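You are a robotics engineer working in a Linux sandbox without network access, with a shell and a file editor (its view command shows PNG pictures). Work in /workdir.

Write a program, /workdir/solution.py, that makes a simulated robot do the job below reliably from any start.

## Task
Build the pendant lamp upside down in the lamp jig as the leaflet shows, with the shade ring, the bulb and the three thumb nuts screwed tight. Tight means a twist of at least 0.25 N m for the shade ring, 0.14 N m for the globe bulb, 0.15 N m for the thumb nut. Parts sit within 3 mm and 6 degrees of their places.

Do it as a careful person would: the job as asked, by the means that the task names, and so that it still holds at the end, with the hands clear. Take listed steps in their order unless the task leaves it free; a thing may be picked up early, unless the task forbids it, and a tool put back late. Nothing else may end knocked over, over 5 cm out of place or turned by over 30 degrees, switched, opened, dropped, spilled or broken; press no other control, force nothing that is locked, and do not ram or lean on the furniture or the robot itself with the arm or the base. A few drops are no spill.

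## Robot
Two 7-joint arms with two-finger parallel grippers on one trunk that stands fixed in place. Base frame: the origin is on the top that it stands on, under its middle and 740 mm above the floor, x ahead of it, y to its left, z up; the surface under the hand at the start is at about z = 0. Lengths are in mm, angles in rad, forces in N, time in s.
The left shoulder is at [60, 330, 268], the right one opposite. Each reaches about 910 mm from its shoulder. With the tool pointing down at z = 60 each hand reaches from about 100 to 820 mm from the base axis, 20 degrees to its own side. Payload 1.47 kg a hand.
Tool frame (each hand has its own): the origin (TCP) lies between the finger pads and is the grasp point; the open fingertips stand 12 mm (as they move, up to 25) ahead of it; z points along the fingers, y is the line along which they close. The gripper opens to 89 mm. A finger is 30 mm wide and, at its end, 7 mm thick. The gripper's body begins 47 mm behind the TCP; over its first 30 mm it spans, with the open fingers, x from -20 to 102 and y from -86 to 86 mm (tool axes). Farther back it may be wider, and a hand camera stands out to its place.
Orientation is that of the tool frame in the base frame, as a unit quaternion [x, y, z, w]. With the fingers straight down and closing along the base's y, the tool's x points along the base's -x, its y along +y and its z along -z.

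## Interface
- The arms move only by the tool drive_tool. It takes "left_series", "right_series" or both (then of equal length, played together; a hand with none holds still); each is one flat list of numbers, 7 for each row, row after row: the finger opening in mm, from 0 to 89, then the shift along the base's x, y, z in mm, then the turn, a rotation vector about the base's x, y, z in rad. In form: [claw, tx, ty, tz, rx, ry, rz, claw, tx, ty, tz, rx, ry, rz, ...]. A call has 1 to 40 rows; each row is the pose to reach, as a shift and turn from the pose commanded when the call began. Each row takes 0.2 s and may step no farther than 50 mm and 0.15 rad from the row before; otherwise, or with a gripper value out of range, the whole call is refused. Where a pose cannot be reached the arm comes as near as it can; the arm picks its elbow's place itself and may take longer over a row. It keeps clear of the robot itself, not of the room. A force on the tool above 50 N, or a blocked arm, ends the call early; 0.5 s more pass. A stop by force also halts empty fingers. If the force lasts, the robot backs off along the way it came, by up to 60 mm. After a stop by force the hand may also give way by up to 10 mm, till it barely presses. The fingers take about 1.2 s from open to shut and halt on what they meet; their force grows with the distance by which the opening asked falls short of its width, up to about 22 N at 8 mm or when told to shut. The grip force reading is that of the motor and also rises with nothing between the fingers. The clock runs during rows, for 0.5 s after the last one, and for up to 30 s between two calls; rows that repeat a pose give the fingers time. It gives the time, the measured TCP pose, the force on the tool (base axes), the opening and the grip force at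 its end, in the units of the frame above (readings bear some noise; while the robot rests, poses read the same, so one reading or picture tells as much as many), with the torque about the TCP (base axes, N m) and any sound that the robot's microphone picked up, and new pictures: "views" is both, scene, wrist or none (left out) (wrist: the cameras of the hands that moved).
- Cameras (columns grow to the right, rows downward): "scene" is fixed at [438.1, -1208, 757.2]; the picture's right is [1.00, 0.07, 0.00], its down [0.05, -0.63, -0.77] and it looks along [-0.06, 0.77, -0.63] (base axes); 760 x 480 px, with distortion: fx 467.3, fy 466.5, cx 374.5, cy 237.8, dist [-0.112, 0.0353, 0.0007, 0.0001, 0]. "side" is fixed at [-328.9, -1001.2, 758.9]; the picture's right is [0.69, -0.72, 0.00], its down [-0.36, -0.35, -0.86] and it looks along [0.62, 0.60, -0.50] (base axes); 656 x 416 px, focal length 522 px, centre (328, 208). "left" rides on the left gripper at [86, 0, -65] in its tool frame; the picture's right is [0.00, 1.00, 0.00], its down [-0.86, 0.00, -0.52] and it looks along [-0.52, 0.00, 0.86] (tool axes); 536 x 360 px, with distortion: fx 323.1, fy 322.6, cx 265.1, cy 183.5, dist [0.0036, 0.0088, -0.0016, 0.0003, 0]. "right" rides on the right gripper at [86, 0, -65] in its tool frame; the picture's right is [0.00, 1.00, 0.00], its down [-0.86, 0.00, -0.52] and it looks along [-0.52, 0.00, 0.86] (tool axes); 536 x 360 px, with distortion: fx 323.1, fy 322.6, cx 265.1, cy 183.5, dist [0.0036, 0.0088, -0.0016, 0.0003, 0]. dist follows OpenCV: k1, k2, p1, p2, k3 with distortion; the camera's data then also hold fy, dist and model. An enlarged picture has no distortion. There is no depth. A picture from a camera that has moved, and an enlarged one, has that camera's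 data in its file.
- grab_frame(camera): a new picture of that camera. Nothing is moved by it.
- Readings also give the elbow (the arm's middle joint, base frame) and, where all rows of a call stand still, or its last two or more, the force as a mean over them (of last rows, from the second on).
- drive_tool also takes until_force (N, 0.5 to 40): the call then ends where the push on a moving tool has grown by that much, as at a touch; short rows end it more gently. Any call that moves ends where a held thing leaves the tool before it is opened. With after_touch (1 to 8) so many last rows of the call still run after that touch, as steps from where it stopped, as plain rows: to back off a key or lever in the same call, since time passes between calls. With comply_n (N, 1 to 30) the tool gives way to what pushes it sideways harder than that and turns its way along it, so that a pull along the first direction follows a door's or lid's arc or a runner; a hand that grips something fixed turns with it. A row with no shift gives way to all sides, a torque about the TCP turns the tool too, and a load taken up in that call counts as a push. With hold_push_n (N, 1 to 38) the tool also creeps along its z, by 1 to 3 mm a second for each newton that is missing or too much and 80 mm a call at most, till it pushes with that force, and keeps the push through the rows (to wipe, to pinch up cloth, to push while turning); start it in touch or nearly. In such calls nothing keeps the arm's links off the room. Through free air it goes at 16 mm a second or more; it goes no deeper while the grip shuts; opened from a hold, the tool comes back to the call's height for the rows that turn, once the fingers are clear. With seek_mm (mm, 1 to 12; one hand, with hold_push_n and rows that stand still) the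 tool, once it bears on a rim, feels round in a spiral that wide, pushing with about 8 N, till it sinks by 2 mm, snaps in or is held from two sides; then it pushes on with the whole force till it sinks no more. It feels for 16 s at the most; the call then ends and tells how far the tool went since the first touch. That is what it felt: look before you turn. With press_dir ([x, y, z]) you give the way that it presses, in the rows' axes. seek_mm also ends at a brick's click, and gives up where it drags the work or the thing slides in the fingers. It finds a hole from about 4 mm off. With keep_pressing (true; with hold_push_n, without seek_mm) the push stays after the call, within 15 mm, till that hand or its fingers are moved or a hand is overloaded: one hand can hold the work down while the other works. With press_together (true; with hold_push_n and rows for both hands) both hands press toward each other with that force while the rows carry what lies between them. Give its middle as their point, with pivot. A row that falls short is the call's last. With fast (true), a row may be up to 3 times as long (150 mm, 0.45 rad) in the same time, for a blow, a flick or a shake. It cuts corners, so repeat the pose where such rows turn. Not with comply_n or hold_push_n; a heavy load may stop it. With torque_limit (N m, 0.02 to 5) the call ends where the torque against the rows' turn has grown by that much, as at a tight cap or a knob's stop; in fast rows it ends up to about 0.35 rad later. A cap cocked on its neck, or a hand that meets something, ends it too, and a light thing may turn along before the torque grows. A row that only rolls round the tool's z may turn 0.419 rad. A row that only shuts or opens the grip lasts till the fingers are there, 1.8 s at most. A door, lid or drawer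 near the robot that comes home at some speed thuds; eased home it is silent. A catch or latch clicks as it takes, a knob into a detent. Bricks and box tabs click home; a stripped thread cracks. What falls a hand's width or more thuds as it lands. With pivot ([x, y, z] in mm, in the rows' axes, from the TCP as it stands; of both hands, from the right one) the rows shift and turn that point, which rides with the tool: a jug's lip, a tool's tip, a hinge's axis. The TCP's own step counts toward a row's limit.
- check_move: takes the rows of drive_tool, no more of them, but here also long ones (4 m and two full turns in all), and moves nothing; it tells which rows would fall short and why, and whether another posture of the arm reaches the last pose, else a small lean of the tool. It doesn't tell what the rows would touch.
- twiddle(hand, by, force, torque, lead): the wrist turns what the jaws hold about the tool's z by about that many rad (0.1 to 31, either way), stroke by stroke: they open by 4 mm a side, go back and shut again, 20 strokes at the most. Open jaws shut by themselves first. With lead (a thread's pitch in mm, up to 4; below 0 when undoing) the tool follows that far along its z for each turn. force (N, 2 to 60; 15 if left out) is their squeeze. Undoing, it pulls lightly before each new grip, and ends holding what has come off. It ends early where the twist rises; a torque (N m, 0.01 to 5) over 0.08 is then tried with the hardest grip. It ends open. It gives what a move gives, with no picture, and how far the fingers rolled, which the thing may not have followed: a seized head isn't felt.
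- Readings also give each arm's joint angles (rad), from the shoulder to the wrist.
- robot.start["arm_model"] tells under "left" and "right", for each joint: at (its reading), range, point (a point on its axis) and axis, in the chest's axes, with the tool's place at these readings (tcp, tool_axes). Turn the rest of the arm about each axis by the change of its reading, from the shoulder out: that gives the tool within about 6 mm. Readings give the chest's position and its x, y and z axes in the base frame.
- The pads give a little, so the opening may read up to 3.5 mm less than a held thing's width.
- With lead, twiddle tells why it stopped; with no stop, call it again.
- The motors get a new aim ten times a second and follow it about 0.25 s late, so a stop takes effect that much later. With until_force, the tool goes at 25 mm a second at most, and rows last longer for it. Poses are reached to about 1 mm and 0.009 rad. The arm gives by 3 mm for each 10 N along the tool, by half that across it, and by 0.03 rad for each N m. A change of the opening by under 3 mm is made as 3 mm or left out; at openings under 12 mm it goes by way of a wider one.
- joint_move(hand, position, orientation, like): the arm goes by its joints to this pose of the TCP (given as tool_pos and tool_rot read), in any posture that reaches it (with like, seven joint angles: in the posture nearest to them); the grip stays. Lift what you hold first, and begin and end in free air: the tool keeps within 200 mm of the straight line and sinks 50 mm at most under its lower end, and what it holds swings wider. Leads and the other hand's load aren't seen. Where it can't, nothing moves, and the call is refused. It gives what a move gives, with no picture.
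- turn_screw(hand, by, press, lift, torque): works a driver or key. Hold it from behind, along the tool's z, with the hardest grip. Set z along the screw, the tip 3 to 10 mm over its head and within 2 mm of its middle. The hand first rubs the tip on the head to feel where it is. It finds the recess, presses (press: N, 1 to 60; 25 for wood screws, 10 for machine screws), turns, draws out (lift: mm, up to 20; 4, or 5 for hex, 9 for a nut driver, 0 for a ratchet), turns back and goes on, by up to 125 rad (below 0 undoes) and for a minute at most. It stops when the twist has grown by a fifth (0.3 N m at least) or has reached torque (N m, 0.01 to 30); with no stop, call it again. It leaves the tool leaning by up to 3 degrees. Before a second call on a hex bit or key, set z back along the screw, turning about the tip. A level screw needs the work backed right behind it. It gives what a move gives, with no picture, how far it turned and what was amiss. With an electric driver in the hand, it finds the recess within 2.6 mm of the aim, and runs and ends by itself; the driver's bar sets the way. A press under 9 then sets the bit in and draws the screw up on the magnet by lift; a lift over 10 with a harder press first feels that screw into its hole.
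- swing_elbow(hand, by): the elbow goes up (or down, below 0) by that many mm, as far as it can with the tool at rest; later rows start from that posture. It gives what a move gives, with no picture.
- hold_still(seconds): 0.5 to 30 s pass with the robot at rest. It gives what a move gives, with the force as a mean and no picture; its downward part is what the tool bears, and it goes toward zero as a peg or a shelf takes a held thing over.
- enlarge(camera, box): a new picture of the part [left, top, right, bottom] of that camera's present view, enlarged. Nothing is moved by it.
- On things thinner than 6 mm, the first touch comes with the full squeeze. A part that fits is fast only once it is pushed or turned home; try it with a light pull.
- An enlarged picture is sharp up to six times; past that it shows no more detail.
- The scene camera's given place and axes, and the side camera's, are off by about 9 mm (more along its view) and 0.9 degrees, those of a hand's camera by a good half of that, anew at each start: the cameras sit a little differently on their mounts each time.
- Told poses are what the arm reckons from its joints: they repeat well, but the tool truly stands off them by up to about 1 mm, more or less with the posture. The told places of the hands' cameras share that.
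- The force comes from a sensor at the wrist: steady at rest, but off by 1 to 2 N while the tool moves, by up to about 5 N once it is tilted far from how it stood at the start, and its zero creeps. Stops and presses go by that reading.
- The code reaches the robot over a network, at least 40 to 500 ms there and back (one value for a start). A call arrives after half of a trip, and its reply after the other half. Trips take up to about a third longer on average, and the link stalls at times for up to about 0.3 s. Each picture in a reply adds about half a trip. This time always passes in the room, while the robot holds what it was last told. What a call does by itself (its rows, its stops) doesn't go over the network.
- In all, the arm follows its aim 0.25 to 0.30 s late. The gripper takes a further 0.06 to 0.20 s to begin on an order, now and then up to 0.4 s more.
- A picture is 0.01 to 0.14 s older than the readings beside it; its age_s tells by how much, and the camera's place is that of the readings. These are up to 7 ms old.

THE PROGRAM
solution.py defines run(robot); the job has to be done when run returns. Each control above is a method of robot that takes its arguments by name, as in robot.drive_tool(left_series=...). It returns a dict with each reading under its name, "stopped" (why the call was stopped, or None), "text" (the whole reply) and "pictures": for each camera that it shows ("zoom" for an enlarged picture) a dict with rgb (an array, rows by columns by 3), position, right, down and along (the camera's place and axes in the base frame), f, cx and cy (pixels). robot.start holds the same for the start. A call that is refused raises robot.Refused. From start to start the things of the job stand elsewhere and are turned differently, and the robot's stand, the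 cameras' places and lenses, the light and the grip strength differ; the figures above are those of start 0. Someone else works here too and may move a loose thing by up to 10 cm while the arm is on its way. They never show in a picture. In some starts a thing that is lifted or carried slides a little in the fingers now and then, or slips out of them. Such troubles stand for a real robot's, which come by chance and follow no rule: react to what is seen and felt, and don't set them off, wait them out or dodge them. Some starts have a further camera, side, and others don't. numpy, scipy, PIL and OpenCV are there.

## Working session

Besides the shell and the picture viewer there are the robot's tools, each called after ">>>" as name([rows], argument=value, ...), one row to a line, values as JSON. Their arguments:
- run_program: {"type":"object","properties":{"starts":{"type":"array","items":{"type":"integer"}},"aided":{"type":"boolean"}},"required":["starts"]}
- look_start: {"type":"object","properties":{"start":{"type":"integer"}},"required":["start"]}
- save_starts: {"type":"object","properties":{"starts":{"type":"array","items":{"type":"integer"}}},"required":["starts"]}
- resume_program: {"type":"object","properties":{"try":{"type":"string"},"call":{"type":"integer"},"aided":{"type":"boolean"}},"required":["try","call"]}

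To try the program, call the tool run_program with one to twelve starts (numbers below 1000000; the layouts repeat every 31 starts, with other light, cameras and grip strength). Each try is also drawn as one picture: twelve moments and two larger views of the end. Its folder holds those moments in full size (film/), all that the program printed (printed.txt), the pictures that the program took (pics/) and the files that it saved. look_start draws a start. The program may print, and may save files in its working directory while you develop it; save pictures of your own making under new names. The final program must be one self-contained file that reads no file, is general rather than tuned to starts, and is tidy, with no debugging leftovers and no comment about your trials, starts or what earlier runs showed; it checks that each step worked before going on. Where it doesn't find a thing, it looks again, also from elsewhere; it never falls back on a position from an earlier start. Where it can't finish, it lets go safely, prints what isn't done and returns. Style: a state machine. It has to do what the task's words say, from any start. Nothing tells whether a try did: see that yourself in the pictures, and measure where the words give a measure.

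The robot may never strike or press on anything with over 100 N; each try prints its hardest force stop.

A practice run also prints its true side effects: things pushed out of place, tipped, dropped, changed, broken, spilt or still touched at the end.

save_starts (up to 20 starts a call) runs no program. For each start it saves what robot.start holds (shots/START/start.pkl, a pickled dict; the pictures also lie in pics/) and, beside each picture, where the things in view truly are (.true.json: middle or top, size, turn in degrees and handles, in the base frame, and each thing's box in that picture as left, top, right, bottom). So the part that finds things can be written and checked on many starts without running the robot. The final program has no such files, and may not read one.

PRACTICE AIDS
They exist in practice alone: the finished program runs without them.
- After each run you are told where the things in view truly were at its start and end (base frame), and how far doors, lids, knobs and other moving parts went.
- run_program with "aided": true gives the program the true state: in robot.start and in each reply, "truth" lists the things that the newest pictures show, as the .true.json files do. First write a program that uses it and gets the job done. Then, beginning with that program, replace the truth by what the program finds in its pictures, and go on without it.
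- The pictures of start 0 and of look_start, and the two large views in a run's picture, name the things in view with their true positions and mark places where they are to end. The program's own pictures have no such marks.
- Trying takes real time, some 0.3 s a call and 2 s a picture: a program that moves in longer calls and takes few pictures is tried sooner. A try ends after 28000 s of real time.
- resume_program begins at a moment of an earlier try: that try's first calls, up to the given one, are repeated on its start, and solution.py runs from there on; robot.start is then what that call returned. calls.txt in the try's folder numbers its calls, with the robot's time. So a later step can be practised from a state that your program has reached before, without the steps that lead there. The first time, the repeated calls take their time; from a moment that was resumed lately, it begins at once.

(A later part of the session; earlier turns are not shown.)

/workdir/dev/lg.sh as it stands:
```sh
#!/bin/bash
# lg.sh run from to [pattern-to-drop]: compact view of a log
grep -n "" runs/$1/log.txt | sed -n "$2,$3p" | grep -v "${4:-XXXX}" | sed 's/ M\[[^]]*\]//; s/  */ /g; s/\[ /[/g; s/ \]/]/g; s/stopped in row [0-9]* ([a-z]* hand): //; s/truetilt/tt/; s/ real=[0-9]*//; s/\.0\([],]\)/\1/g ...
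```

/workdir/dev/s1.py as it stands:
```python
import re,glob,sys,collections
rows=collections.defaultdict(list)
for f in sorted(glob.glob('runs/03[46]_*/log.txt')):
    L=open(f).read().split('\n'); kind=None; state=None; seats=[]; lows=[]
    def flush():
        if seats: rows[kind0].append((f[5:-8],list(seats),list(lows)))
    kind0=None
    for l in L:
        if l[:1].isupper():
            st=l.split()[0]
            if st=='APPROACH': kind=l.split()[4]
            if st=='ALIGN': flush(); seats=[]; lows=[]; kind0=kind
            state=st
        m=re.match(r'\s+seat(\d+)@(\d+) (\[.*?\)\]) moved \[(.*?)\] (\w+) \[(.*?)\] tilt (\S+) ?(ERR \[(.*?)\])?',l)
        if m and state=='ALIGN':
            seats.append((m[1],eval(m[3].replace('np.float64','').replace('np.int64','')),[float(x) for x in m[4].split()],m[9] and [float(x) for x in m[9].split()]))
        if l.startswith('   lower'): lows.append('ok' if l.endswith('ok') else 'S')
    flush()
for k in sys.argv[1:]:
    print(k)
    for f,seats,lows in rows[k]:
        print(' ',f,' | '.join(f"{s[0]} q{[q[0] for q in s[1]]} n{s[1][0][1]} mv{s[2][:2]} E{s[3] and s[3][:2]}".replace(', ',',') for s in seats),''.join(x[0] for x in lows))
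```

```bash
cd /workdir; python3 dev/s1.py socket sleeve collar bulb guard | cut -c1-150; python3 dev/s1.py nut | cut -c1-170 | awk 'NR%2==0' | head -40
```

```text
socket
  034_start1 0 q[0.57] n81 mv[-0.5,0.0] ENone | 1 q[0.57] n191 mv[-0.4,-0.0] ENone oo
  034_start11 0 q[0.66] n84 mv[-0.3,0.5] ENone | 1 q[0.68] n189 mv[0.0,-0.2] ENone oo
  034_start12 0 q[0.7] n74 mv[-1.2,-0.8] ENone | 1 q[0.71] n178 mv[0.3,-0.0] ENone oo
  034_start14 0 q[0.69] n87 mv[-0.2,0.2] ENone | 1 q[0.7] n203 mv[0.2,0.1] ENone oo
  034_start16 0 q[0.56] n77 mv[-0.2,0.7] ENone | 1 q[0.59] n175 mv[0.1,0.1] ENone oSoSSoSoo
  034_start23 0 q[0.59] n50 mv[0.1,0.0] ENone | 1 q[0.64] n136 mv[-0.6,0.2] ENone oo
  034_start24 0 q[0.69] n72 mv[-0.1,-0.0] ENone | 1 q[0.7] n172 mv[-0.4,0.3] ENone oo
  034_start25 0 q[0.64] n46 mv[-0.6,1.0] ENone | 1 q[0.73] n137 mv[0.2,-0.2] ENone oo
  034_start3 0 q[0.67] n56 mv[-0.1,1.7] ENone | 1 q[0.69] n155 mv[0.1,-0.1] ENone oo
  034_start30 0 q[0.0] n11 mv[0.0,0.0] ENone | 1 q[0.72] n89 mv[0.7,0.5] ENone oo
  034_start6 0 q[0.71] n57 mv[-1.1,0.8] ENone | 1 q[0.66] n153 mv[0.5,-0.4] ENone oo
  034_start7 0 q[0.71] n66 mv[0.1,-0.1] ENone | 1 q[0.71] n162 mv[0.2,-0.5] ENone oo
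  036_start18 0 q[0.57] n92 mv[-1.0,-0.3] ENone | 1 q[0.55] n206 mv[-0.1,-0.0] ENone oo
  036_start20 0 q[0.62] n91 mv[-0.7,0.0] ENone | 1 q[0.62] n199 mv[-0.1,0.1] ENone oo
  036_start21 0 q[0.67] n80 mv[-0.9,0.7] ENone | 1 q[0.69] n188 mv[-0.2,-0.4] ENone oo
  036_start22 0 q[0.59] n89 mv[-1.7,0.9] ENone | 1 q[0.59] n213 mv[0.3,-0.2] ENone SSSSoo
  036_start27 0 q[0.65] n84 mv[-0.1,0.9] ENone | 1 q[0.57] n188 mv[-0.1,-0.5] ENone oo
  036_start28 0 q[0.61] n53 mv[-0.2,-0.6] ENone | 1 q[0.66] n142 mv[-0.5,0.3] ENone oo
  036_start29 0 q[0.53] n46 mv[-0.1,1.4] ENone | 1 q[0.6] n131 mv[-0.8,-0.5] ENone oo
  036_start35 0 q[0.69] n110 mv[-0.2,-0.1] ENone | 1 q[0.67] n231 mv[0.2,0.1] ENone oo
  036_start40 0 q[0.62] n80 mv[-0.5,-0.3] ENone | 1 q[0.62] n234 mv[-0.6,0.6] ENone oo
  036_start41 0 q[0.71] n80 mv[-1.4,0.4] ENone | 1 q[0.71] n198 mv[-0.3,-0.2] ENone oo
  036_start44 0 q[0.6] n56 mv[0.1,-0.2] ENone | 1 q[0.66] n161 mv[0.4,0.4] ENone oo
  036_start57 0 q[0.65] n72 mv[-0.1,-0.5] ENone | 1 q[0.65] n174 mv[-0.2,0.1] ENone oo
sleeve
  034_start1 3 q[0.52] n307 mv[0.5,0.6] E[-0.2,0.4] | 4 q[0.52] n424 mv[0.6,0.5] E[-0.0,0.3] oSSoSoSoSoSoSoS
  034_start1 5 q[0.55] n280 mv[1.0,0.5] E[-0.7,0.3] | 6 q[0.55] n410 mv[1.1,0.7] E[-0.5,0.5] oSSoo
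  034_start11 3 q[0.63] n300 mv[0.2,-0.3] E[0.5,-0.4] | 4 q[0.62] n429 mv[0.1,-0.3] E[0.5,-0.4] oo
  034_start12 3 q[0.62] n309 mv[-1.4,0.3] E[-1.0,0.8] | 4 q[0.61] n420 mv[-1.5,0.1] E[-1.1,0.6] oo
  034_start14 3 q[0.63] n317 mv[0.8,-0.1] E[-0.2,-0.5] | 4 q[0.63] n443 mv[0.8,-0.0] E[-0.1,-0.4] oSoSoo
  034_start16 3 q[0.53] n302 mv[-0.4,-0.4] E[-0.1,0.6] | 4 q[0.52] n436 mv[-0.1,-0.2] E[0.2,0.8] oo
  034_start23 3 q[0.63] n310 mv[-1.1,0.9] E[-1.2,1.0] | 4 q[0.64] n432 mv[-0.9,0.6] E[-0.9,0.7] oo
  034_start24 3 q[0.6] n302 mv[0.6,-1.0] E[0.8,0.2] | 4 q[0.59] n416 mv[0.4,-0.6] E[0.6,0.5] oo
  034_start25 3 q[0.65] n303 mv[-0.5,0.4] E[-0.5,-0.4] | 4 q[0.64] n418 mv[-0.4,0.5] E[-0.3,-0.3] oo
  034_start3 3 q[0.65] n302 mv[1.4,0.7] E[0.5,1.2] | 4 q[0.65] n425 mv[1.1,0.4] E[0.2,0.9] oo
  034_start30 3 q[0.62] n317 mv[-0.1,-1.2] E[-0.1,-0.7] | 4 q[0.62] n438 mv[0.2,-1.1] E[0.1,-0.6] oo
  034_start6 3 q[0.65] n301 mv[2.1,-0.5] E[0.7,-0.3] | 4 q[0.63] n422 mv[2.0,-0.1] E[0.6,0.0] oSoSoSoSoSoSoSoo
  034_start7 3 q[0.65] n301 mv[-0.2,0.0] E[-0.2,0.2] | 4 q[0.64] n422 mv[-0.4,0.2] E[-0.4,0.3] oo
  036_start18 3 q[0.46] n203 mv[0.4,1.3] E[0.4,0.6] | 4 q[0.45] n419 mv[-0.2,0.4] E[-0.1,-0.3] oo
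  036_start20 3 q[0.55] n321 mv[0.9,0.1] E[0.8,0.5] | 4 q[0.52] n486 mv[0.8,-0.0] E[0.8,0.4] oo
  036_start21 3 q[0.62] n302 mv[-0.6,-0.4] E[-0.2,0.6] | 4 q[0.61] n432 mv[-0.5,-0.5] E[0.0,0.5] oo
  036_start22 3 q[0.55] n307 mv[0.1,0.1] E[-1.6,-0.9] | 4 q[0.54] n442 mv[0.4,-0.1] E[-1.4,-1.0] oSoo
  036_start27 3 q[0.55] n311 mv[0.5,-0.8] E[0.9,-0.6] | 4 q[0.54] n442 mv[0.6,-0.9] E[1.0,-0.7] oo
  036_start28 3 q[0.65] n304 mv[0.3,0.5] E[-0.1,0.6] | 4 q[0.66] n434 mv[0.2,0.3] E[-0.2,0.5] oo
  036_start29 3 q[0.44] n153 mv[0.8,0.0] E[0.2,0.4] | 4 q[0.46] n307 mv[0.7,-0.1] E[0.2,0.3] oSoSoSoSoSoo
  036_start35 3 q[0.58] n319 mv[0.6,0.9] E[0.4,-0.1] | 4 q[0.56] n514 mv[0.6,1.0] E[0.4,0.0] oo
  036_start40 3 q[0.61] n309 mv[0.7,-0.9] E[-0.5,0.2] | 4 q[0.61] n438 mv[0.7,-1.0] E[-0.4,0.2] oSSoo
  036_start41 3 q[0.62] n305 mv[-0.3,-0.7] E[0.2,0.0] | 4 q[0.62] n432 mv[-0.2,-0.7] E[0.4,0.0] oo
  036_start44 3 q[0.61] n304 mv[0.5,0.3] E[-0.2,0.0] | 4 q[0.6] n431 mv[0.5,0.2] E[-0.1,-0.1] oo
  036_start57 3 q[0.66] n247 mv[1.0,0.5] E[1.5,0.4] | 4 q[0.63] n369 mv[1.0,0.6] E[1.5,0.5] oo
collar
  034_start1 8 q[0.5] n174 mv[0.8,0.6] E[0.1,0.3] | 9 q[0.4] n231 mv[1.0,0.6] E[0.3,0.4] oo
  034_start11 6 q[0.59] n172 mv[-0.2,-0.9] E[0.1,-1.0] | 7 q[0.48] n216 mv[-0.7,-1.1] E[-0.4,-1.2] oo
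  034_start12 6 q[0.54] n205 mv[-2.2,-0.6] E[-0.8,-0.1] | 7 q[0.46] n272 mv[-2.3,-1.0] E[-0.9,-0.4] oo
  034_start14 6 q[0.58] n170 mv[1.3,0.5] E[0.3,0.2] | 7 q[0.5] n214 mv[1.3,-0.2] E[0.3,-0.6] oSoSoo
  034_start16 6 q[0.51] n181 mv[1.1,0.6] E[0.4,-0.3] | 7 q[0.37] n262 mv[1.8,0.8] E[1.0,-0.2] oSoSoo
  034_start23 6 q[0.56] n206 mv[-2.0,1.2] E[-1.0,0.2] | 7 q[0.5] n271 mv[-2.2,1.2] E[-1.2,0.2] oSoSoo
  034_start24 6 q[0.56] n165 mv[-0.3,-0.4] E[-1.1,-0.3] | 7 q[0.47] n211 mv[-0.2,-0.5] E[-1.0,-0.3] oo
  034_start25 6 q[0.5] n235 mv[0.0,0.0] E[1.0,-0.8] | 7 q[0.39] n342 mv[0.0,0.0] E[1.0,-0.8] SSSSSSSS
  034_start25 8 q[0.48] n209 mv[0.0,0.0] E[0.0,-0.8] | 9 q[0.39] n369 mv[0.0,0.0] E[0.0,-0.8] SSSSSSSS
  034_start25 10 q[0.48] n210 mv[0.0,0.0] E[0.0,-0.8] | 11 q[0.42] n366 mv[0.0,0.0] E[0.0,-0.8] SSSSSSSS
  034_start25 12 q[0.51] n230 mv[0.0,0.0] E[0.0,-0.8] | 13 q[0.44] n316 mv[0.0,0.0] E[0.0,-0.8] SSSSSSSS
  034_start25 14 q[0.52] n230 mv[0.0,0.0] E[0.0,-0.8] | 15 q[0.37] n354 mv[0.0,0.0] E[0.0,-0.8] SSSSSSSS
  034_start25 16 q[0.5] n228 mv[0.0,0.0] E[0.0,-0.8] | 17 q[0.38] n352 mv[0.0,0.0] E[0.0,-0.8] SSSoSSSSS
  034_start25 18 q[0.51] n220 mv[-0.4,3.4] E[-0.4,4.5] | 19 q[0.38] n302 mv[0.0,0.0] E[0.0,1.2] SSSSSSSS
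  034_start25 20 q[0.53] n220 mv[-0.2,3.2] E[-0.2,4.4] | 21 q[0.38] n319 mv[0.1,4.3] E[0.2,5.5] oSSoSoSSoSSoS
  034_start3 6 q[0.63] n162 mv[0.5,0.0] E[-0.4,0.5] | 7 q[0.5] n208 mv[0.3,-0.7] E[-0.5,-0.2] oo
  034_start30 6 q[0.61] n166 mv[0.6,-0.7] E[0.6,-0.1] | 7 q[0.48] n206 mv[0.6,-0.6] E[0.5,-0.0] oSoo
  034_start6 6 q[0.6] n168 mv[1.4,-1.1] E[-0.0,-1.0] | 7 q[0.48] n209 mv[1.4,-0.8] E[-0.0,-0.6] oo
  034_start7 6 q[0.61] n172 mv[-0.6,-0.1] E[0.3,0.0] | 7 q[0.53] n235 mv[-0.9,-0.4] E[0.1,-0.2] oo
  036_start18 6 q[0.5] n185 mv[1.0,0.8] E[0.1,0.1] | 7 q[0.39] n249 mv[1.3,1.2] E[0.3,0.5] oSoSoSoo
  036_start20 6 q[0.54] n192 mv[1.4,0.5] E[0.4,-0.1] | 7 q[0.44] n250 mv[1.7,0.7] E[0.7,0.1] oSoSoo
  036_start21 6 q[0.6] n174 mv[0.6,-0.9] E[1.1,0.0] | 7 q[0.45] n248 mv[0.7,-0.7] E[1.2,0.3] oo
  036_start22 6 q[0.46] n200 mv[1.5,0.7] E[-0.2,0.7] | 7 q[0.41] n303 mv[1.3,0.7] E[-0.5,0.8] oSoo
  036_start27 6 q[0.5] n212 mv[2.5,-2.4] E[0.9,-1.2] | 7 q[0.42] n287 mv[2.8,-2.6] E[1.2,-1.4] oSSoo
  036_start28 6 q[0.61] n160 mv[-0.0,0.0] E[-0.4,0.2] | 7 q[0.45] n266 mv[-0.3,-0.7] E[-0.7,-0.5] oo
  036_start29 6 q[0.54] n139 mv[1.5,0.0] E[1.0,-0.5] | 7 q[0.51] n238 mv[1.2,0.2] E[0.7,-0.4] oo
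  036_start35 6 q[0.52] n144 mv[0.3,-0.1] E[-0.9,-1.2] | 7 q[0.53] n233 mv[0.6,-0.0] E[-0.6,-1.1] oo
  036_start40 6 q[0.57] n178 mv[0.6,-0.9] E[0.5,0.2] | 7 q[0.46] n233 mv[1.0,-0.9] E[0.9,0.3] oo
  036_start41 6 q[0.55] n182 mv[-1.4,0.0] E[-0.8,0.8] | 7 q[0.46] n212 mv[-1.1,0.1] E[-0.5,0.8] oo
  036_start44 6 q[0.6] n165 mv[-0.1,0.6] E[-1.7,0.3] | 7 q[0.5] n195 mv[-0.2,0.6] E[-1.9,0.4] oo
  036_start57 6 q[0.56] n191 mv[1.1,0.1] E[0.6,-1.0] | 7 q[0.39] n285 mv[1.0,1.0] E[0.5,-0.1] oo
bulb
  034_start11 18 q[0.56] n128 mv[-1.3,-0.3] E[0.1,0.6] | 19 q[0.57] n217 mv[-1.5,-0.3] E[-0.1,0.6] oo
  034_start14 18 q[0.58] n135 mv[-0.3,-0.4] E[-1.3,-0.7] | 19 q[0.57] n225 mv[-0.2,-0.4] E[-1.2,-0.8] oo
  034_start16 18 q[0.54] n137 mv[0.1,-0.3] E[0.4,-0.2] | 19 q[0.54] n207 mv[0.1,-0.3] E[0.3,-0.3] oo
  034_start23 19 q[0.56] n134 mv[-0.9,-1.0] E[-1.0,0.1] | 20 q[0.51] n223 mv[-0.8,-0.6] E[-0.9,0.4] oo
  034_start24 19 q[0.61] n131 mv[-1.4,-0.9] E[-1.2,0.3] | 20 q[0.57] n224 mv[-1.8,-1.3] E[-1.6,-0.1] oo
  034_start3 18 q[0.56] n141 mv[1.9,-0.4] E[1.0,1.0] | 19 q[0.48] n215 mv[2.3,-1.1] E[1.4,0.4] oo
  034_start30 19 q[0.58] n136 mv[-0.8,0.5] E[0.1,1.0] | 20 q[0.53] n236 mv[-1.0,0.3] E[-0.0,0.9] oo
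  034_start6 19 q[0.55] n144 mv[1.4,-0.1] E[0.0,-0.0] | 20 q[0.52] n240 mv[1.4,-0.9] E[0.0,-0.7] oo
  034_start7 19 q[0.64] n132 mv[-0.2,0.4] E[0.7,1.6] | 20 q[0.64] n224 mv[-0.2,0.4] E[0.8,1.6] oo
  036_start18 19 q[0.5] n111 mv[-0.7,-0.3] E[-0.7,0.0] | 20 q[0.48] n188 mv[-0.7,-0.1] E[-0.7,0.2] oo
  036_start20 18 q[0.52] n117 mv[0.6,-1.1] E[0.6,0.3] | 19 q[0.51] n195 mv[0.6,-0.9] E[0.5,0.5] Soo
  036_start27 22 q[0.63] n110 mv[1.5,-1.0] E[0.9,-0.8] | 23 q[0.61] n172 mv[0.9,-0.8] E[0.3,-0.7] oo
  036_start28 18 q[0.59] n132 mv[-0.1,-0.8] E[0.5,0.3] | 19 q[0.58] n230 mv[-0.2,-0.8] E[0.4,0.4] oo
  036_start29 18 q[0.52] n137 mv[0.9,0.3] E[0.3,-0.3] | 19 q[0.51] n230 mv[0.9,0.1] E[0.3,-0.5] oo
  036_start35 19 q[0.53] n143 mv[0.0,0.5] E[-0.2,0.5] | 20 q[0.52] n242 mv[0.1,0.2] E[-0.1,0.1] oo
  036_start40 19 q[0.54] n134 mv[-0.8,-1.4] E[-0.9,0.7] | 20 q[0.54] n228 mv[-1.0,-1.4] E[-1.1,0.7] oo
  036_start41 21 q[0.58] n134 mv[0.3,-0.9] E[0.9,-0.2] | 22 q[0.56] n233 mv[0.3,-0.7] E[0.8,-0.0] oo
  036_start44 19 q[0.56] n140 mv[0.2,-0.1] E[-0.4,0.6] | 20 q[0.55] n234 mv[-0.1,-0.1] E[-0.8,0.6] oo
  036_start57 19 q[0.55] n137 mv[-0.8,-0.7] E[-0.3,-0.8] | 20 q[0.52] n233 mv[-0.6,-0.9] E[-0.1,-1.0] oo
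guard
  034_start11 23 q[0.58] n219 mv[0.6,0.4] E[1.1,0.0] | 24 q[0.58] n419 mv[0.2,0.0] E[0.8,-0.1] oo
  034_start14 23 q[0.61] n247 mv[-0.3,0.4] E[-0.3,-0.1] | 24 q[0.58] n467 mv[-0.4,0.1] E[-0.4,-0.3] oo
  034_start16 24 q[0.56] n202 mv[-0.9,-0.2] E[-0.4,0.2] | 25 q[0.53] n367 mv[-0.4,0.3] E[-0.4,0.1] oo
  034_start23 24 q[0.59] n220 mv[0.2,-0.4] E[0.1,-0.3] | 25 q[0.57] n431 mv[0.1,-0.3] E[0.1,-0.3] oo
  034_start24 24 q[0.61] n179 mv[-1.5,0.6] E[-0.3,0.9] | 25 q[0.59] n351 mv[-1.5,0.8] E[-0.3,0.7] oo
  034_start3 23 q[0.59] n215 mv[0.1,-0.1] E[0.4,0.5] | 24 q[0.58] n386 mv[0.5,0.0] E[0.5,0.5] oo
  034_start30 24 q[0.65] n216 mv[-0.2,-0.4] E[-0.2,1.3] | 25 q[0.61] n423 mv[0.1,-0.5] E[-0.0,1.2] oo
  034_start6 24 q[0.61] n216 mv[0.4,-0.8] E[-1.0,0.3] | 25 q[0.48] n428 mv[0.4,-0.4] E[-0.6,0.0] SSSoo
  034_start7 24 q[0.65] n208 mv[0.1,0.4] E[0.1,0.5] | 25 q[0.59] n411 mv[0.2,0.3] E[0.1,0.5] oo
  036_start18 24 q[0.53] n218 mv[-1.4,-1.2] E[-0.1,0.6] | 25 q[0.5] n430 mv[-0.9,-0.6] E[0.3,0.7] oo
  036_start20 24 q[0.6] n228 mv[-0.5,-0.6] E[0.6,0.0] | 25 q[0.55] n453 mv[-0.5,-0.0] E[0.6,0.5] oo
  036_start27 28 q[0.62] n232 mv[0.1,-0.2] E[-0.5,0.0] | 29 q[0.59] n457 mv[0.2,-0.1] E[-0.4,0.1] oo
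  036_start28 24 q[0.6] n219 mv[-0.9,0.3] E[-0.5,0.6] | 25 q[0.57] n438 mv[-0.8,0.1] E[-0.4,0.3] oo
  036_start29 24 q[0.57] n218 mv[-0.5,-1.2] E[0.2,0.4] | 25 q[0.54] n430 mv[-0.5,-1.2] E[0.1,0.4] oo
  036_start35 25 q[0.6] n231 mv[-1.1,-0.3] E[-0.3,-0.4] | 26 q[0.57] n461 mv[-1.0,-0.5] E[-0.3,-0.7] oo
  036_start40 25 q[0.63] n230 mv[-0.6,0.5] E[0.4,0.6] | 26 q[0.65] n386 mv[-0.5,0.2] E[0.3,0.3] oo
  036_start41 27 q[0.68] n233 mv[0.7,-1.7] E[0.3,0.0] | 28 q[0.64] n462 mv[0.8,-1.5] E[0.3,0.2] oo
  036_start44 24 q[0.64] n224 mv[-0.5,-0.3] E[-0.1,-0.8] | 25 q[0.55] n428 mv[-0.1,-0.3] E[0.2,-0.7] oo
  036_start57 24 q[0.61] n235 mv[-0.6,0.0] E[-0.2,-0.1] | 25 q[0.55] n455 mv[-0.4,0.2] E[0.1,-0.0] oo
  034_start11 26 q[0.59,0.47] n393 mv[0.1,-0.4] E[-0.5,-0.2] | 27 q[0.6,0.49] n604 mv[0.3,0.1] E[-0.6,0.2] oo
  034_start11 38 q[0.61,0.44] n402 mv[0.2,-0.3] E[-0.4,-0.2] | 39 q[0.6,0.5] n703 mv[0.3,-0.6] E[-0.3,-0.2] SSoo
  034_start14 33 q[0.63,0.43] n484 mv[0.6,0.2] E[-0.6,0.0] | 34 q[0.6,0.48] n848 mv[0.5,0.3] E[-0.7,-0.1] oo
  034_start16 27 q[0.54,0.46] n504 mv[-1.0,-0.0] E[-1.0,-0.9] | 28 q[0.53,0.49] n809 mv[-1.2,-0.3] E[-1.2,-1.1] SSoo
  034_start16 42 q[0.55,0.43] n431 mv[1.2,3.0] E[-0.6,-1.1] | 43 q[0.55,0.44] n777 mv[-0.7,-0.6] E[-0.6,-1.1] oo
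  034_start23 34 q[0.62,0.43] n420 mv[0.6,0.6] E[-0.1,-0.6] | 35 q[0.62,0.46] n735 mv[0.6,0.8] E[-0.0,-0.6] oo
  034_start24 27 q[0.55,0.41] n412 mv[-0.9,1.2] E[0.1,-0.8] | 28 q[0.54,0.45] n643 mv[-1.1,1.1] E[-0.1,-0.8] oo
  034_start24 41 q[0.64,0.46] n393 mv[-1.7,2.1] E[-0.4,-0.8] | 42 q[0.61,0.46] n697 mv[-1.5,1.8] E[-0.4,-0.9] oo
  034_start3 33 q[0.62,0.49] n389 mv[1.1,-0.2] E[0.6,-0.4] | 34 q[0.56,0.49] n705 mv[1.0,0.3] E[0.7,0.2] oo
  034_start30 27 q[0.59,0.48] n441 mv[-0.2,-1.1] E[-0.7,-0.0] | 28 q[0.59,0.53] n749 mv[-0.1,-1.0] E[-0.7,0.1] oo
  034_start30 41 q[0.6,0.46] n408 mv[0.2,-0.4] E[-0.2,-0.8] | 42 q[0.59,0.51] n709 mv[0.6,-0.5] E[0.1,-0.8] oo
  034_start6 34 q[0.66,0.51] n265 mv[0.9,-1.0] E[-0.4,-0.4] | 35 q[0.56,0.5] n521 mv[1.1,-1.6] E[-0.1,-1.2] SSoo
  034_start7 27 q[0.61,0.47] n418 mv[-0.2,0.2] E[-1.0,0.6] | 28 q[0.6,0.48] n670 mv[0.1,0.2] E[-0.6,0.6] oo
  034_start7 41 q[0.63,0.45] n421 mv[1.2,0.0] E[-0.4,0.2] | 42 q[0.61,0.47] n738 mv[1.2,-0.2] E[-0.6,0.2] oo
  036_start18 34 q[0.55,0.4] n443 mv[-1.7,0.3] E[-0.3,-0.5] | 35 q[0.52,0.44] n800 mv[-1.2,0.0] E[-0.4,-0.4] oo
  036_start20 27 q[0.58,0.41] n464 mv[-0.3,-0.5] E[1.1,0.2] | 28 q[0.57,0.47] n812 mv[-0.5,-0.5] E[1.0,0.1] oo
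  036_start20 42 q[0.6,0.48] n416 mv[-0.7,0.9] E[-0.0,0.8] | 43 q[0.6,0.52] n739 mv[-0.8,0.8] E[-0.0,0.7] oo
  036_start27 38 q[0.61,0.47] n368 mv[-0.2,0.4] E[-0.3,-1.0] | 39 q[0.62,0.48] n645 mv[-0.1,0.3] E[-0.3,-0.8] oo
  036_start28 27 q[0.63,0.54] n490 mv[-1.1,-0.2] E[-0.7,-0.1] | 28 q[0.61,0.57] n850 mv[-0.9,-0.3] E[-0.4,-0.2] oo
  036_start28 41 q[0.6,0.39] n375 mv[0.0,2.0] E[-0.8,0.1] | 42 q[0.6,0.39] n631 mv[0.1,1.7] E[-0.7,0.1] oo
  036_start29 34 q[0.58,0.43] n329 mv[-0.6,-0.7] E[-0.2,-0.9] | 35 q[0.57,0.45] n554 mv[-0.7,-0.2] E[-0.3,-0.2] oo
  036_start35 28 q[0.6,0.4] n475 mv[-0.2,-0.2] E[0.8,-0.1] | 29 q[0.56,0.43] n835 mv[-0.5,-0.7] E[0.5,-0.6] oo
  036_start35 43 q[0.63,0.42] n299 mv[-1.2,0.5] E[-1.3,-0.1] | 44 q[0.59,0.39] n560 mv[-0.8,0.5] E[-1.1,-0.2] SSoo
  036_start40 35 q[0.61,0.46] n503 mv[-0.4,-0.8] E[-0.7,-0.6] | 36 q[0.59,0.49] n904 mv[0.1,-1.1] E[-0.5,-0.6] oo
  036_start41 30 q[0.64,0.46] n390 mv[0.5,-1.5] E[0.3,0.1] | 31 q[0.61,0.51] n638 mv[0.6,-1.3] E[0.3,0.1] oo
  036_start41 44 q[0.64,0.54] n372 mv[0.6,-0.3] E[0.0,0.7] | 45 q[0.63,0.52] n625 mv[0.7,-0.1] E[-0.0,0.5] oo
  036_start57 27 q[0.59,0.45] n426 mv[-0.1,-0.1] E[1.3,0.2] | 28 q[0.59,0.49] n682 mv[-0.2,0.1] E[1.4,0.3] Soo
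  036_start57 41 q[0.6,0.47] n405 mv[-1.4,-0.7] E[-0.7,-0.5] | 42 q[0.6,0.54] n689 mv[-1.6,-0.9] E[-0.6,-0.7] oo
```

```bash
cd /workdir; cat dev/src/60_plans.py
```

```text
# ---------------------------------------------------------------------------
# The parts: how each is held and where it goes
# ---------------------------------------------------------------------------

class Thread(NamedTuple):
    lead: float
    torque: float
    squeeze: float


class Part(NamedTuple):
    """Heights are those of the underside, in the frame of the thing that the part goes onto."""
    onto: str
    width: float            # across the grip
    pads: tuple             # heights on its own axis at which the pads may lie
    past: float             # how far the fingertips reach past there
    slants: tuple           # degrees between the tool and its axis, for putting it on
    entry: float            # where it first meets the lamp
    stop: float             # how far down it goes without turning
    seat: float             # where it ends
    thread: Thread = None
    ways: int = 0           # in how many directions it fits, if not in all
    mouth: float = 19.0     # how far from its axis it meets the lamp
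    play: tuple = ((1, 0.5, 2), (0.01, 0.03, 0))        # how it may sit off in the grip: shifts and turns


PARTS = {
    'socket': Part('jig', 38, (72, 84, 58), 12, (42, 34, 52), JIG_TOP, 15, 15, ways=2, mouth=16,
                   play=((1.5, 0.5, 2), (0.01, 0.04, 0.06))),
    'sleeve': Part('socket', 54, (22,), 10, (0,), SOCKET_TOP, 36, 36),
    'collar': Part('socket', 58, (7,), 5, (0,), SOCKET_TOP, 68, 68),
    'shade': Part('socket', 17, (), 0, (), SOCKET_TOP, 80, 80, play=((2, 2, 2), (0.04, 0.04, 0.03))),
    'washer': Part('socket', 56, (2,), 2, (0,), SOCKET_TOP, 83, 83),
    'ring': Part('socket', 56, (8,), 5, (0,), SOCKET_TOP, 95, 87, Thread(3.0, 0.38, 20)),
    'bulb': Part('socket', 46, (GLOBE,), 11, (21, 27), SOCKET_TOP, 94, 80, Thread(3.0, 0.21, 15), mouth=0,
                 play=((1.5, 0.5, 1.5), (0.04, 0.06, 0))),
    'guard': Part('shade', 24, (62,), 6, (0,), STUD_TOP, SHADE_RIM, SHADE_RIM, ways=3, mouth=STUD_CIRCLE,
                  play=((1.5, 1.5, 1), (0.03, 0.03, 0.03))),
    'nut': Part('guard', 22, (9,), 5, (0,), STUD_TOP - SHADE_RIM, 10.5, 3, Thread(1.25, 0.22, 15), mouth=3),
}
ORDER = [*PARTS, 'nut', 'nut']
LIFT, MOST_MOVES = 55.0, 5
LEANS = ((0, 0, 0), (1.5, 0, -7), (2, 15, 8), (2.5, 15, -4), (3.5, 30, 8))      # cost, slant, mm aside
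ROLLS = ((0, 0), (0.3, 0), (-0.3, 0), (0.55, 6), (-0.55, 6))                    # rad about a lying part, mm less deep
RIGHTINGS = ((0, 52, -1, 0), (0.5, 38, 1, 0),                                   # cost, lean, the camera's side, roll
             *((3 + abs(roll), 0, side, roll) for side in (1, -1) for roll in (0, 0.35, -0.35)))


class Grasp(NamedTuple):
    cost: float
    tool: Pose
    opening: float


def axial_grasp(part, azimuth, slant=0.0, camera_side=1, height=None, aside=0.0):
    """The tool in a part's frame: closing across its axis, the hand leaning out toward the azimuth.
    The axis passes that far aside of the pads' middle; on a low part, their corners stay off the table."""
    out = heading(azimuth)
    z, lower = -out * np.sin(slant) - Z * np.cos(slant), out * np.cos(slant) - Z * np.sin(slant)
    past = (part.past - (15.5 - aside) * np.sin(slant)) / np.cos(slant) if part.pads[0] < 30 else part.past
    place = (height or part.pads[0]) * Z + (past - tip_reach(part.width)) * z - aside * lower
    return Pose(place, np.column_stack([camera_side * lower, np.cross(z, camera_side * lower), z]))


def rim_grasp(azimuth, camera_side):
    """The shade's rim between the fingers, with one fingertip bearing under the bowl."""
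    out, slant = heading(azimuth), np.radians(42.5)
    z, x = -out * np.sin(slant) - Z * np.cos(slant), camera_side * np.cross(Z, out)
    return Pose((STUD_CIRCLE - 1) * out + (SHADE_RIM - 1.5) * Z + 13 * z, np.column_stack([x, np.cross(z, x), z]))


def righting_grasp(nut, azimuth, lean, camera_side):
    """A tipped nut's knurl between the ends of the fingers, a corner of which is just off the table.
    The hand leans out toward the azimuth; leaning it the other way turns the nut up by a quarter."""
    z, lower = -heading(azimuth) * np.sin(lean) - Z * np.cos(lean), heading(azimuth) * np.cos(lean) - Z * np.sin(lean)
    tips = nut.pose(10 * Z) + (1 if lean else 3) * z
    if lean:
        tips -= lower * max(0, 15.5 - (tips[2] - 1) / np.sin(lean))
    axes = np.column_stack([camera_side * lower, np.cross(z, camera_side * lower), z])
    return Pose(tips - tip_reach(PARTS['nut'].width) * z, axes)


def has_tipped(thing):
    return thing.kind == 'nut' and thing.pose.tilt > 0.4


def grasps(thing, mounting):
    """The ways to take a thing as it lies: those from which it can be put on, or all that will carry it."""
    part, pose = PARTS[thing.kind], thing.pose
    if thing.kind == 'shade':
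        return [Grasp(2 * abs(off), pose * rim_grasp(a + np.pi / 3 + off, side), 44)
                for a in around(3) for off in (0, 0.25, -0.25, 0.5, -0.5) for side in (1, -1)]
    slants, tools = list(np.radians(part.slants)), []
    if has_tipped(thing):
        ways = product(YAWS, RIGHTINGS[:2]) if pose.tilt > 2.4 else product([np.arctan2(*pose.axis[1::-1])], RIGHTINGS)
        for azimuth, (cost, degrees, side, roll) in () if mounting else ways:
            tool = pose.inverse() * righting_grasp(thing, azimuth, np.radians(degrees), side)
            tools.append((cost, tool.turned(turn(Z * roll), 0 * Z)))
    elif pose.tilt > 0.4:
        upward = np.arctan2(pose.R[2, 1], pose.R[2, 0])
        slants = slants if mounting else [pose.tilt, pose.tilt - 0.35, pose.tilt + 0.35, *slants]
        for (k, slant), (j, height), (roll, less), side in product(enumerate(slants), enumerate(part.pads), ROLLS, (1, -1)):
            if not mounting or side > 0 and not less:
                tool = axial_grasp(part, upward + roll, slant, side, height)
                tools.append((0.6 * (k + j) + 4 * abs(roll), tool.shifted(-less * tool.axis)))
    elif slants[0]:
        tools = [(0.6 * k, axial_grasp(part, azimuth, slant)) for (k, slant), azimuth in product(enumerate(slants), YAWS)]
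    else:
        square = thing.kind in ('washer', 'guard') or mounting and part.thread
        for (cost, degrees, aside), azimuth, side in product(LEANS[:1] if square else LEANS, YAWS, (1, -1)):
            if cost or side > 0:
                tools.append((cost, axial_grasp(part, azimuth, np.radians(degrees), side, aside=aside)))
    return [Grasp(cost + more, pose * tool, part.width + extra) for cost, tool in tools for extra, more in ((18, 0), (8, 2))]


class Errand(NamedTuple):
    """One arm takes one thing to the lamp or, if a spot is given, there."""
    arm: Arm
    thing: Thing
    opening: float
    approach: Approach
    spot: Pose = None


class Planner:
    """Chooses what to fetch next, with which arm and how."""

    def __init__(self, bench, arms):
        self.bench, self.arms = bench, arms
        self.mounted, self.spent_spots = [], defaultdict(list)

    def start_afresh(self):
        """Allows again the spots and grasps that have been ruled out."""
        self.spent_spots.clear()
        for arm in self.arms:
            arm.barred.clear()

    @property
    def loose(self):
        """The parts that are still to go on, in the leaflet's order."""
        return [thing for kind in PARTS for thing in self.bench.all(kind) if thing not in self.mounted]

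    def stud(self, nut):
        """The stud of a nut that is on, or else the next free one."""
        nuts = [thing for thing in self.mounted if thing.kind == 'nut'] + [nut]
        return STUDS[nuts.index(nut)]

    def place(self, thing, height, yaw=0.0):
        """The thing's pose on the lamp with its underside at this height."""
        aside = self.stud(thing) if thing.kind == 'nut' else 0
        return self.bench.one(PARTS[thing.kind].onto).pose * upright(aside + height * Z, yaw)

    def standing(self, thing):
        """The thing's pose, reckoned from the foot of the axis that it belongs on."""
        return self.place(thing, 0).inverse() * thing.pose

    def square_up(self):
        """Takes the parts on the lamp to sit just where the jig puts them, each turned as it is."""
        for thing in self.mounted:
            thing.pose = self.place(thing, PARTS[thing.kind].seat, self.standing(thing).yaw)

    def lamp_with(self, count):
        """The poses that the next so many parts will have on the lamp."""
        poses = {}
        for thing in self.loose[:count]:
            with imagining(poses):
                poses[thing] = self.place(thing, PARTS[thing.kind].seat)
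        return poses

    def passable(self, thing):
        """What the hand need not keep off as it puts the thing on: by a stud, the fingers pass between the guard's wires."""
        return [thing, *self.bench.all('guard')] if thing.kind == 'nut' else [thing]

    def puttings(self, arm, thing, grasp, poses, up, ignore):
        """Approaches that bring the thing, held by this grasp, to one of the poses."""
        width = PARTS[thing.kind].width
        goals = [(0, (pose * grasp.inverse()).shifted(3 * Z)) for pose in poses]
        return arm.approaches(goals, up=up - 3, openings=(width, width + 12), ignore=ignore)

    def mountings(self, arm, thing, grasp):
        part = PARTS[thing.kind]
        poses = [self.place(thing, part.stop, yaw) for yaw in around(part.ways or len(YAWS))]
        return self.puttings(arm, thing, grasp, poses, part.entry - part.stop + LIFT, self.passable(thing))

    def takings(self, arm, thing, choices):
        """Yields (approach, opening) for those of the grasps that the arm can make, best first."""
        width = PARTS[thing.kind].width
        for opening in sorted({grasp.opening for grasp in choices}, reverse=True):
            goals = [(grasp.cost, grasp.tool) for grasp in choices if grasp.opening == opening]
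            for approach in arm.approaches(goals, back=HOVER, openings=(width, opening), ignore=[thing]):
                yield approach, opening

    def effort(self, thing):
        """How awkward it is to pick the thing up at all."""
        takings = [next(self.takings(arm, thing, grasps(thing, False)), None) for arm in self.arms]
        return min([taking[0].cost for taking in takings if taking], default=np.inf)

    def to_mount(self, thing):
        """The best errand that takes the thing straight to the lamp, or None."""
        errands = []
        for arm in self.arms:
            for approach, opening in islice(self.takings(arm, thing, grasps(thing, True)), 30 if thing.kind == 'socket' else 8):
                mounting = next(self.mountings(arm, thing, approach.goal.inverse() * thing.pose), None)
                if mounting:
                    errands.append((approach.cost + mounting.cost + 0.5 * arm.parked, Errand(arm, thing, opening, approach)))
                    if mounting.cost < 1.5:
                        break
        return min(errands, key=lambda pair: pair[0])[1] if errands else None

    def free_spots(self, thing):
        """Bare places that the finished lamp leaves open and the thing has not been laid on, near and roomy ones first."""
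        lamp = self.bench.one('jig').pose.p
        across = [other.middle[1] for other in self.bench.things] + [lamp[1] - 380, min(lamp[1] + 330, self.bench.left_bound - 190)]
        spots = np.array([(x, y, 8) for x in np.arange(180, 560, 20) for y in np.arange(min(across), max(across), 20)])
        room = np.min([self.bench.distance(spots + z * Z, [thing]) for z in (0, 70)], 0) - thing.shape.extent
        from_lamp = np.linalg.norm((spots - lamp)[:, :2], axis=1)
        from_robot = np.min([column_distance(spots, shoulder) for shoulder in self.bench.shoulders], 0)
        way = np.linalg.norm(spots - thing.middle, axis=1)
        good = (room > 25) & (from_lamp > 215) & (from_robot > 140) & self.bench.open_top(spots)
        chosen = []
        for k in np.argsort(way + 6 * np.maximum(0, 55 - room) + 3 * np.maximum(0, 230 - from_robot)):
            if good[k] and all(flat_distance(spots[k], other) > 55 for other in chosen + self.spent_spots[thing]):
                chosen.append(spots[k] * (X + Y))
        return chosen

    def restings(self, thing, grasp, spot):
        """Poses in which the thing may be let go on the spot, the fingertips not below the table.
        Long things and those held from the side lie, pointing away from the robot first."""
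        hand, rest, yaws = -grasp.inverse().axis, Pose(), [thing.pose.yaw]
        if thing.kind in LYING or hand[2] < 0.5:
            rest = resting(thing.kind, LYING.get(thing.kind, 90)) * upright((0, 0, 0), np.pi - np.arctan2(hand[1], hand[0]))
            yaws = np.pi + np.array([0, 0.8, -0.8, 1.6, -1.6])
        lowest = (rest * grasp.inverse())(hand_balls(PARTS[thing.kind].width)[:, :3])[:, 2].min()
        return [upright(spot - min(lowest, 0) * Z, yaw) * rest for yaw in yaws]

    def onward_cost(self, thing):
        """How awkward it is to take the thing on toward the lamp."""
        if has_tipped(thing):
            return self.effort(thing)
        errand = self.to_mount(thing)
        return errand.approach.cost if errand else np.inf

    def set_asides(self, thing):
        """Yields (cost, errand) that take the thing to where it can be mounted from when its turn comes."""
        takings = [(arm, *taking) for arm in self.arms for taking in islice(self.takings(arm, thing, grasps(thing, False)), 1)]
        takings.sort(key=lambda taking: taking[1].cost + 0.5 * taking[0].parked)
        lamp = self.lamp_with(min(self.loose.index(thing), len(self.loose) - len(self.bench.all('nut'))))
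        for spot, (arm, approach, opening) in product(self.free_spots(thing), takings):
            grasp = approach.goal.inverse() * thing.pose
            for pose in self.restings(thing, grasp, spot):
                laying = next(self.layings(arm, thing, grasp, pose), None)
                with imagining({**lamp, thing: pose}):
                    cost = max(laying.cost, self.onward_cost(thing), approach.cost - takings[0][1].cost) if laying else np.inf
                if cost < np.inf:
                    yield cost, Errand(arm, thing, opening, approach, pose)

    def to_set_aside(self, thing):
        """The first easy errand that sets the thing aside, else the least awkward of some, or None."""
        best, least = None, 6.0
        for cost, errand in islice(self.set_asides(thing), 30 * (len(self.spent_spots[thing]) < MOST_MOVES)):
            if cost < least:
                best, least = errand, cost
            if least < 1.6:
                break
        return best

    def layings(self, arm, thing, grasp, pose):
        poses = [pose] if pose.tilt > 0.4 else [pose * upright((0, 0, 0), yaw) for yaw in YAWS]
        return self.puttings(arm, thing, grasp, poses, LIFT, [thing])

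    def to_free(self, thing):
        """An errand that sets the thing aside or, failing that, a neighbour that hems it in."""
        neighbours = [other for other in self.loose if flat_distance(other.middle, thing.middle) < 130]
        neighbours.sort(key=lambda other: flat_distance(other.middle, thing.middle))
        return next(filter(None, (self.to_set_aside(other) for other in neighbours)), None)

    def next_errand(self):
        """First clears away what the next part would cover, then fetches that part."""
        thing, *later = self.loose
        for other in later if thing.kind in ('socket', 'sleeve', 'collar', 'shade', 'guard') else ():
            if flat_distance(other.middle, self.bench.one('jig').middle) < 300:
                with imagining(self.lamp_with(1)):
                    afterwards = self.effort(other)
                covered = afterwards > 4 and afterwards >= self.effort(other) + 1
                errand = covered and (self.to_free if afterwards == np.inf else self.to_set_aside)(other)
                if errand:
                    return errand
        return self.to_mount(thing) or self.to_free(thing)
```

```bash
cd /workdir; n=$(grep -n "^ALIGN" runs/036_start29/log.txt | sed -n 2p | cut -d: -f1); W=175 dev/lg.sh 036_start29 $n $((n+75))
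```

```text
75:ALIGN t=129.6 
76: #71 132.1 joint r p[350.8,-275.7,146.5] F[0,0.2,-0.6] g54.1 
77: #72 133.6 joint r p[403.7,-129.8,210.1] F[0.1,0.2,-0.7] g54.1 
78: fit8@73 (0.5, 292) 0.51 moved [0.4 0.2 1.4] sleeve [403.9 -129.7 173.5] tilt 0.2 ERR [-1.1 0.2 -0.5] tt 0 
79: seat3@73 [(0.44, 153)] moved [0.8 0. 0.7] socket [405.2 -129.6 15.6] tilt 0.0 ERR [0.2 0.4 0.6] yawerr -1 tt 0 yaw 89.9
80: #74 136.1 drive r p[405.9,-128.5,176.8] F[0,0.1,-0.7] g54.1 
81: fit9@75 (0.5, 287) 0.51 moved [-0. -0. 0.] sleeve [406.1 -128.4 140.2] tilt 0.1 ERR [-0.9 -0.5 0.2] tt 0 
82: seat4@75 [(0.46, 307)] moved [0.7 -0.1 0.5] socket [405.2 -129.7 15.3] tilt 0.0 ERR [0.2 0.3 0.3] yawerr -1 tt 0 yaw 89.9
83:INSERT t=136.1 
84: #76 137.8 drive r p[404.7,-130.3,157.6] F[-0.1,0.2,-0.8] g54.1 
85: #77 140.9 driveF r p[405,-129.8,149.2] F[0.1,0.2,-0.7] g54.1 
86: fit10@78 (0.51, 290) 0.52 moved [-0. 0. 0.1] sleeve [405.2 -129.8 112.7] tilt 0.2 ERR [-0.8 0.2 -0.3] tt 0 
87: lower 98.0 [0. 0. 0.] 0 height 97.4 ok
88: #79 144.7 driveF r p[405.3,-129.6,131] F[-0.2,0.1,-0.1] g54.1 
89: #80 146.1 driveF r p[405,-129.9,130.5] F[-0.2,0,-0.8] g54.1 TOUCH
90: fit11@81 (0.52, 302) 0.52 moved [0.4 0.2 0.4] sleeve [404.9 -130. 94.2] tilt 1.8 ERR [-0.7 0.2 0.2] tt 1 
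91: lower 33 [0. 0. 0.] 0 height 79.3 SHORT
92: #82 148.3 drive r p[405.2,-129.9,157.5] F[0,0.1,-0.6] g54.1 
93: #83 149.2 drive r p[405.2,-129.6,157.7] F[0.1,-1,-0.3] g54.1 
94: #84 152.4 driveF r p[405,-129.6,149.3] F[-0.2,0,-0.5] g54.1 
95: fit12@85 (0.51, 302) 0.51 moved [0.1 0. 0.] sleeve [406. -129.4 113.] tilt 0.3 ERR [-0.9 -0.3 -0.] tt 0 
96: lower 98.0 [1. 0.6 0.] 0 height 97.7 ok
97: #86 156.2 driveF r p[404.8,-129.8,131.6] F[-0.1,0.2,-0.5] g54.1 
98: #87 157.5 driveF r p[405,-129.8,130.8] F[-0.9,0.1,0.6] g54.1 TOUCH
99: fit13@88 (0.53, 303) 0.53 moved [-0.1 0. -0.] sleeve [405.9 -129.3 94.4] tilt 0.3 ERR [-1. -0.3 -0.6] tt 0 
100: lower 33 [1. 0.6 0.] 0 height 79.2 SHORT
101: #89 159.7 drive r p[404.9,-130.1,158.5] F[0,0.2,-0.5] g54.1 
102: #90 160.7 drive r p[403.5,-130.5,157.8] F[-0.1,0.2,-0.7] g54.1 
103: #91 163.8 driveF r p[403,-130.9,149.8] F[0,0.3,-0.7] g54.1 
104: fit14@92 (0.52, 302) 0.52 moved [0. 0. -0.] sleeve [404.3 -130.5 113.4] tilt 0.3 ERR [-0.8 -0.5 -0.6] tt 1 
105: lower 98.0 [-1. -0.6 0.] 0 height 98.2 ok
106: #93 167.4 driveF r p[403.4,-130.8,131.6] F[-0.1,0.3,-0.5] g54.1 
107: #94 168.7 driveF r p[403.6,-130.8,130.9] F[0,0.3,0.6] g54.1 TOUCH
108: fit15@95 (0.52, 303) 0.52 moved [0.1 0. 0.1] sleeve [404.9 -130.3 94.6] tilt 0.2 ERR [-1.2 -0.3 -0.4] tt 0 
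109: lower 33 [-1. -0.6 0.] 0 height 79.3 SHORT
110: #96 170.9 drive r p[403.1,-131.1,157.6] F[0.1,0.2,-0.8] g54.1 
111: #97 171.9 drive r p[404.3,-128.7,158.1] F[0.2,0.1,-0.4] g54.1 
112: #98 175.0 driveF r p[403.9,-129.2,149.3] F[0,0.2,-0.5] g54.1 
113: #99 175.9 driveF r p[404,-129.2,149.5] F[0,0.3,-0.5] g54.1 
114: fit16@100 (0.51, 303) 0.51 moved [-0. -0. -0.] sleeve [405.3 -128.7 113.1] tilt 0.3 ERR [-0.8 0.3 0.1] tt 0 
115: lower 98.0 [0. 1.2 0.] 0 height 97.9 ok
116: #101 179.8 driveF r p[403.8,-128.9,131.4] F[-0.1,0.2,-0.5] g54.1 
117: #102 181.1 driveF r p[404.2,-129,130.7] F[-0.1,0.2,0.4] g54.1 TOUCH
118: fit17@103 (0.53, 302) 0.52 moved [0. 0. 0.] sleeve [405.2 -128.5 94.4] tilt 0.3 ERR [-0.7 -0.5 -0.6] tt 0 
119: lower 33 [0. 1.2 0.] 0 height 79.1 SHORT
120: #104 183.3 drive r p[403.2,-128.9,157.4] F[-0.1,0.1,-0.7] g54.1 
121: #105 184.4 drive r p[404.4,-131.7,157.9] F[0,0.2,-0.6] g54.1 
122: #106 187.5 driveF r p[404,-131,150] F[0,0.3,-0.7] g54.1 
123: fit18@107 (0.51, 303) 0.51 moved [0. -0. 0.] sleeve [405.3 -130.6 113.7] tilt 0.2 ERR [-0.8 -0.6 -0.3] tt 0 
124: lower 98.0 [-0. -1.2 0.] 0 height 98.4 ok
125: #108 191.2 driveF r p[404.1,-130.8,131.7] F[-0.1,0.3,-0.5] g54.1 
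126: #109 192.7 driveF r p[404,-130.8,130.9] F[-0.2,0,0.5] g54.1 TOUCH
127: fit19@110 (0.52, 303) 0.52 moved [-0. -0. 0.] sleeve [405.2 -130.4 94.6] tilt 0.2 ERR [-0.8 -0.4 -0.4] tt 0 
128: lower 33 [-0. -1.2 0.] 0 height 79.3 SHORT
129: #111 194.9 drive r p[403.9,-130.9,157.7] F[-0.1,0.3,-0.6] g54.1 
130: #112 195.8 drive r p[403,-129.7,157.6] F[0,0.1,-0.7] g54.1 
131: #113 198.9 driveF r p[402.7,-129.4,149.5] F[0.1,0.2,-0.6] g54.1 
132: fit20@114 (0.52, 302) 0.52 moved [0. 0.1 -0.] sleeve [403.9 -129. 113.2] tilt 0.1 ERR [-1.1 0.1 0.2] tt 0 
133: lower 98.0 [-1. 0.6 0.] 0 height 97.9 ok
134: #115 202.7 driveF r p[403.1,-129.2,131.6] F[0,0.3,-0.4] g54.1 
135: #116 205.8 driveF r p[402.5,-129.7,113.9] F[0.2,0.2,-0.7] g54.1 
136: #117 209.0 driveF r p[403,-129.2,96.2] F[0,0.1,-0.6] g54.1 
137: #118 211.2 driveF r p[403.1,-129.3,87.1] F[0,-0.2,0.6] g54.1 TOUCH
138: #119 212.6 driveF r p[403.2,-129.4,87] F[0.2,0,0.7] g54.1 TOUCH
139: fit21@120 (0.46, 218) 0.46 moved [0.1 0. 0.2] sleeve [404.4 -128.8 50.8] tilt 0.4 ERR [-0.5 0.2 -0.2] tt 0 
140: lower 33 [-1. 0.6 0.] 0 height 35.6 ok
141: #121 214.6 drive r p[403.1,-129.4,87] F[0.1,0.3,0.3] g64.4 
142: #122 216.1 drive r p[434.9,-112.2,158.4] F[0,0.3,0.1] g64.4 
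143: height sleeve 35.6
144:CHECK t=216.1 
145: #123 217.8 joint r p[404.6,-129.1,173.1] F[-0.1,0.3,0.3] g64.4 
146: seat5@124 [(0.53, 194)] moved [0.7 0.6 0.8] socket [405.1 -129. 15.6] tilt 0.0 ERR [0.1 0. 0.6] yawerr -0 tt 0 yaw 89.9
147: fit22@124 (0.48, 251) 0.48 moved [0.2 0.6 -0.1] sleeve [405.3 -128.4 51.] tilt 0.4 ERR [0.2 0.6 0.] tt 0 
148: height sleeve 36.0
149:PLAN t=217.8 
150:APPROACH t=217.8 right collar spot=None
```

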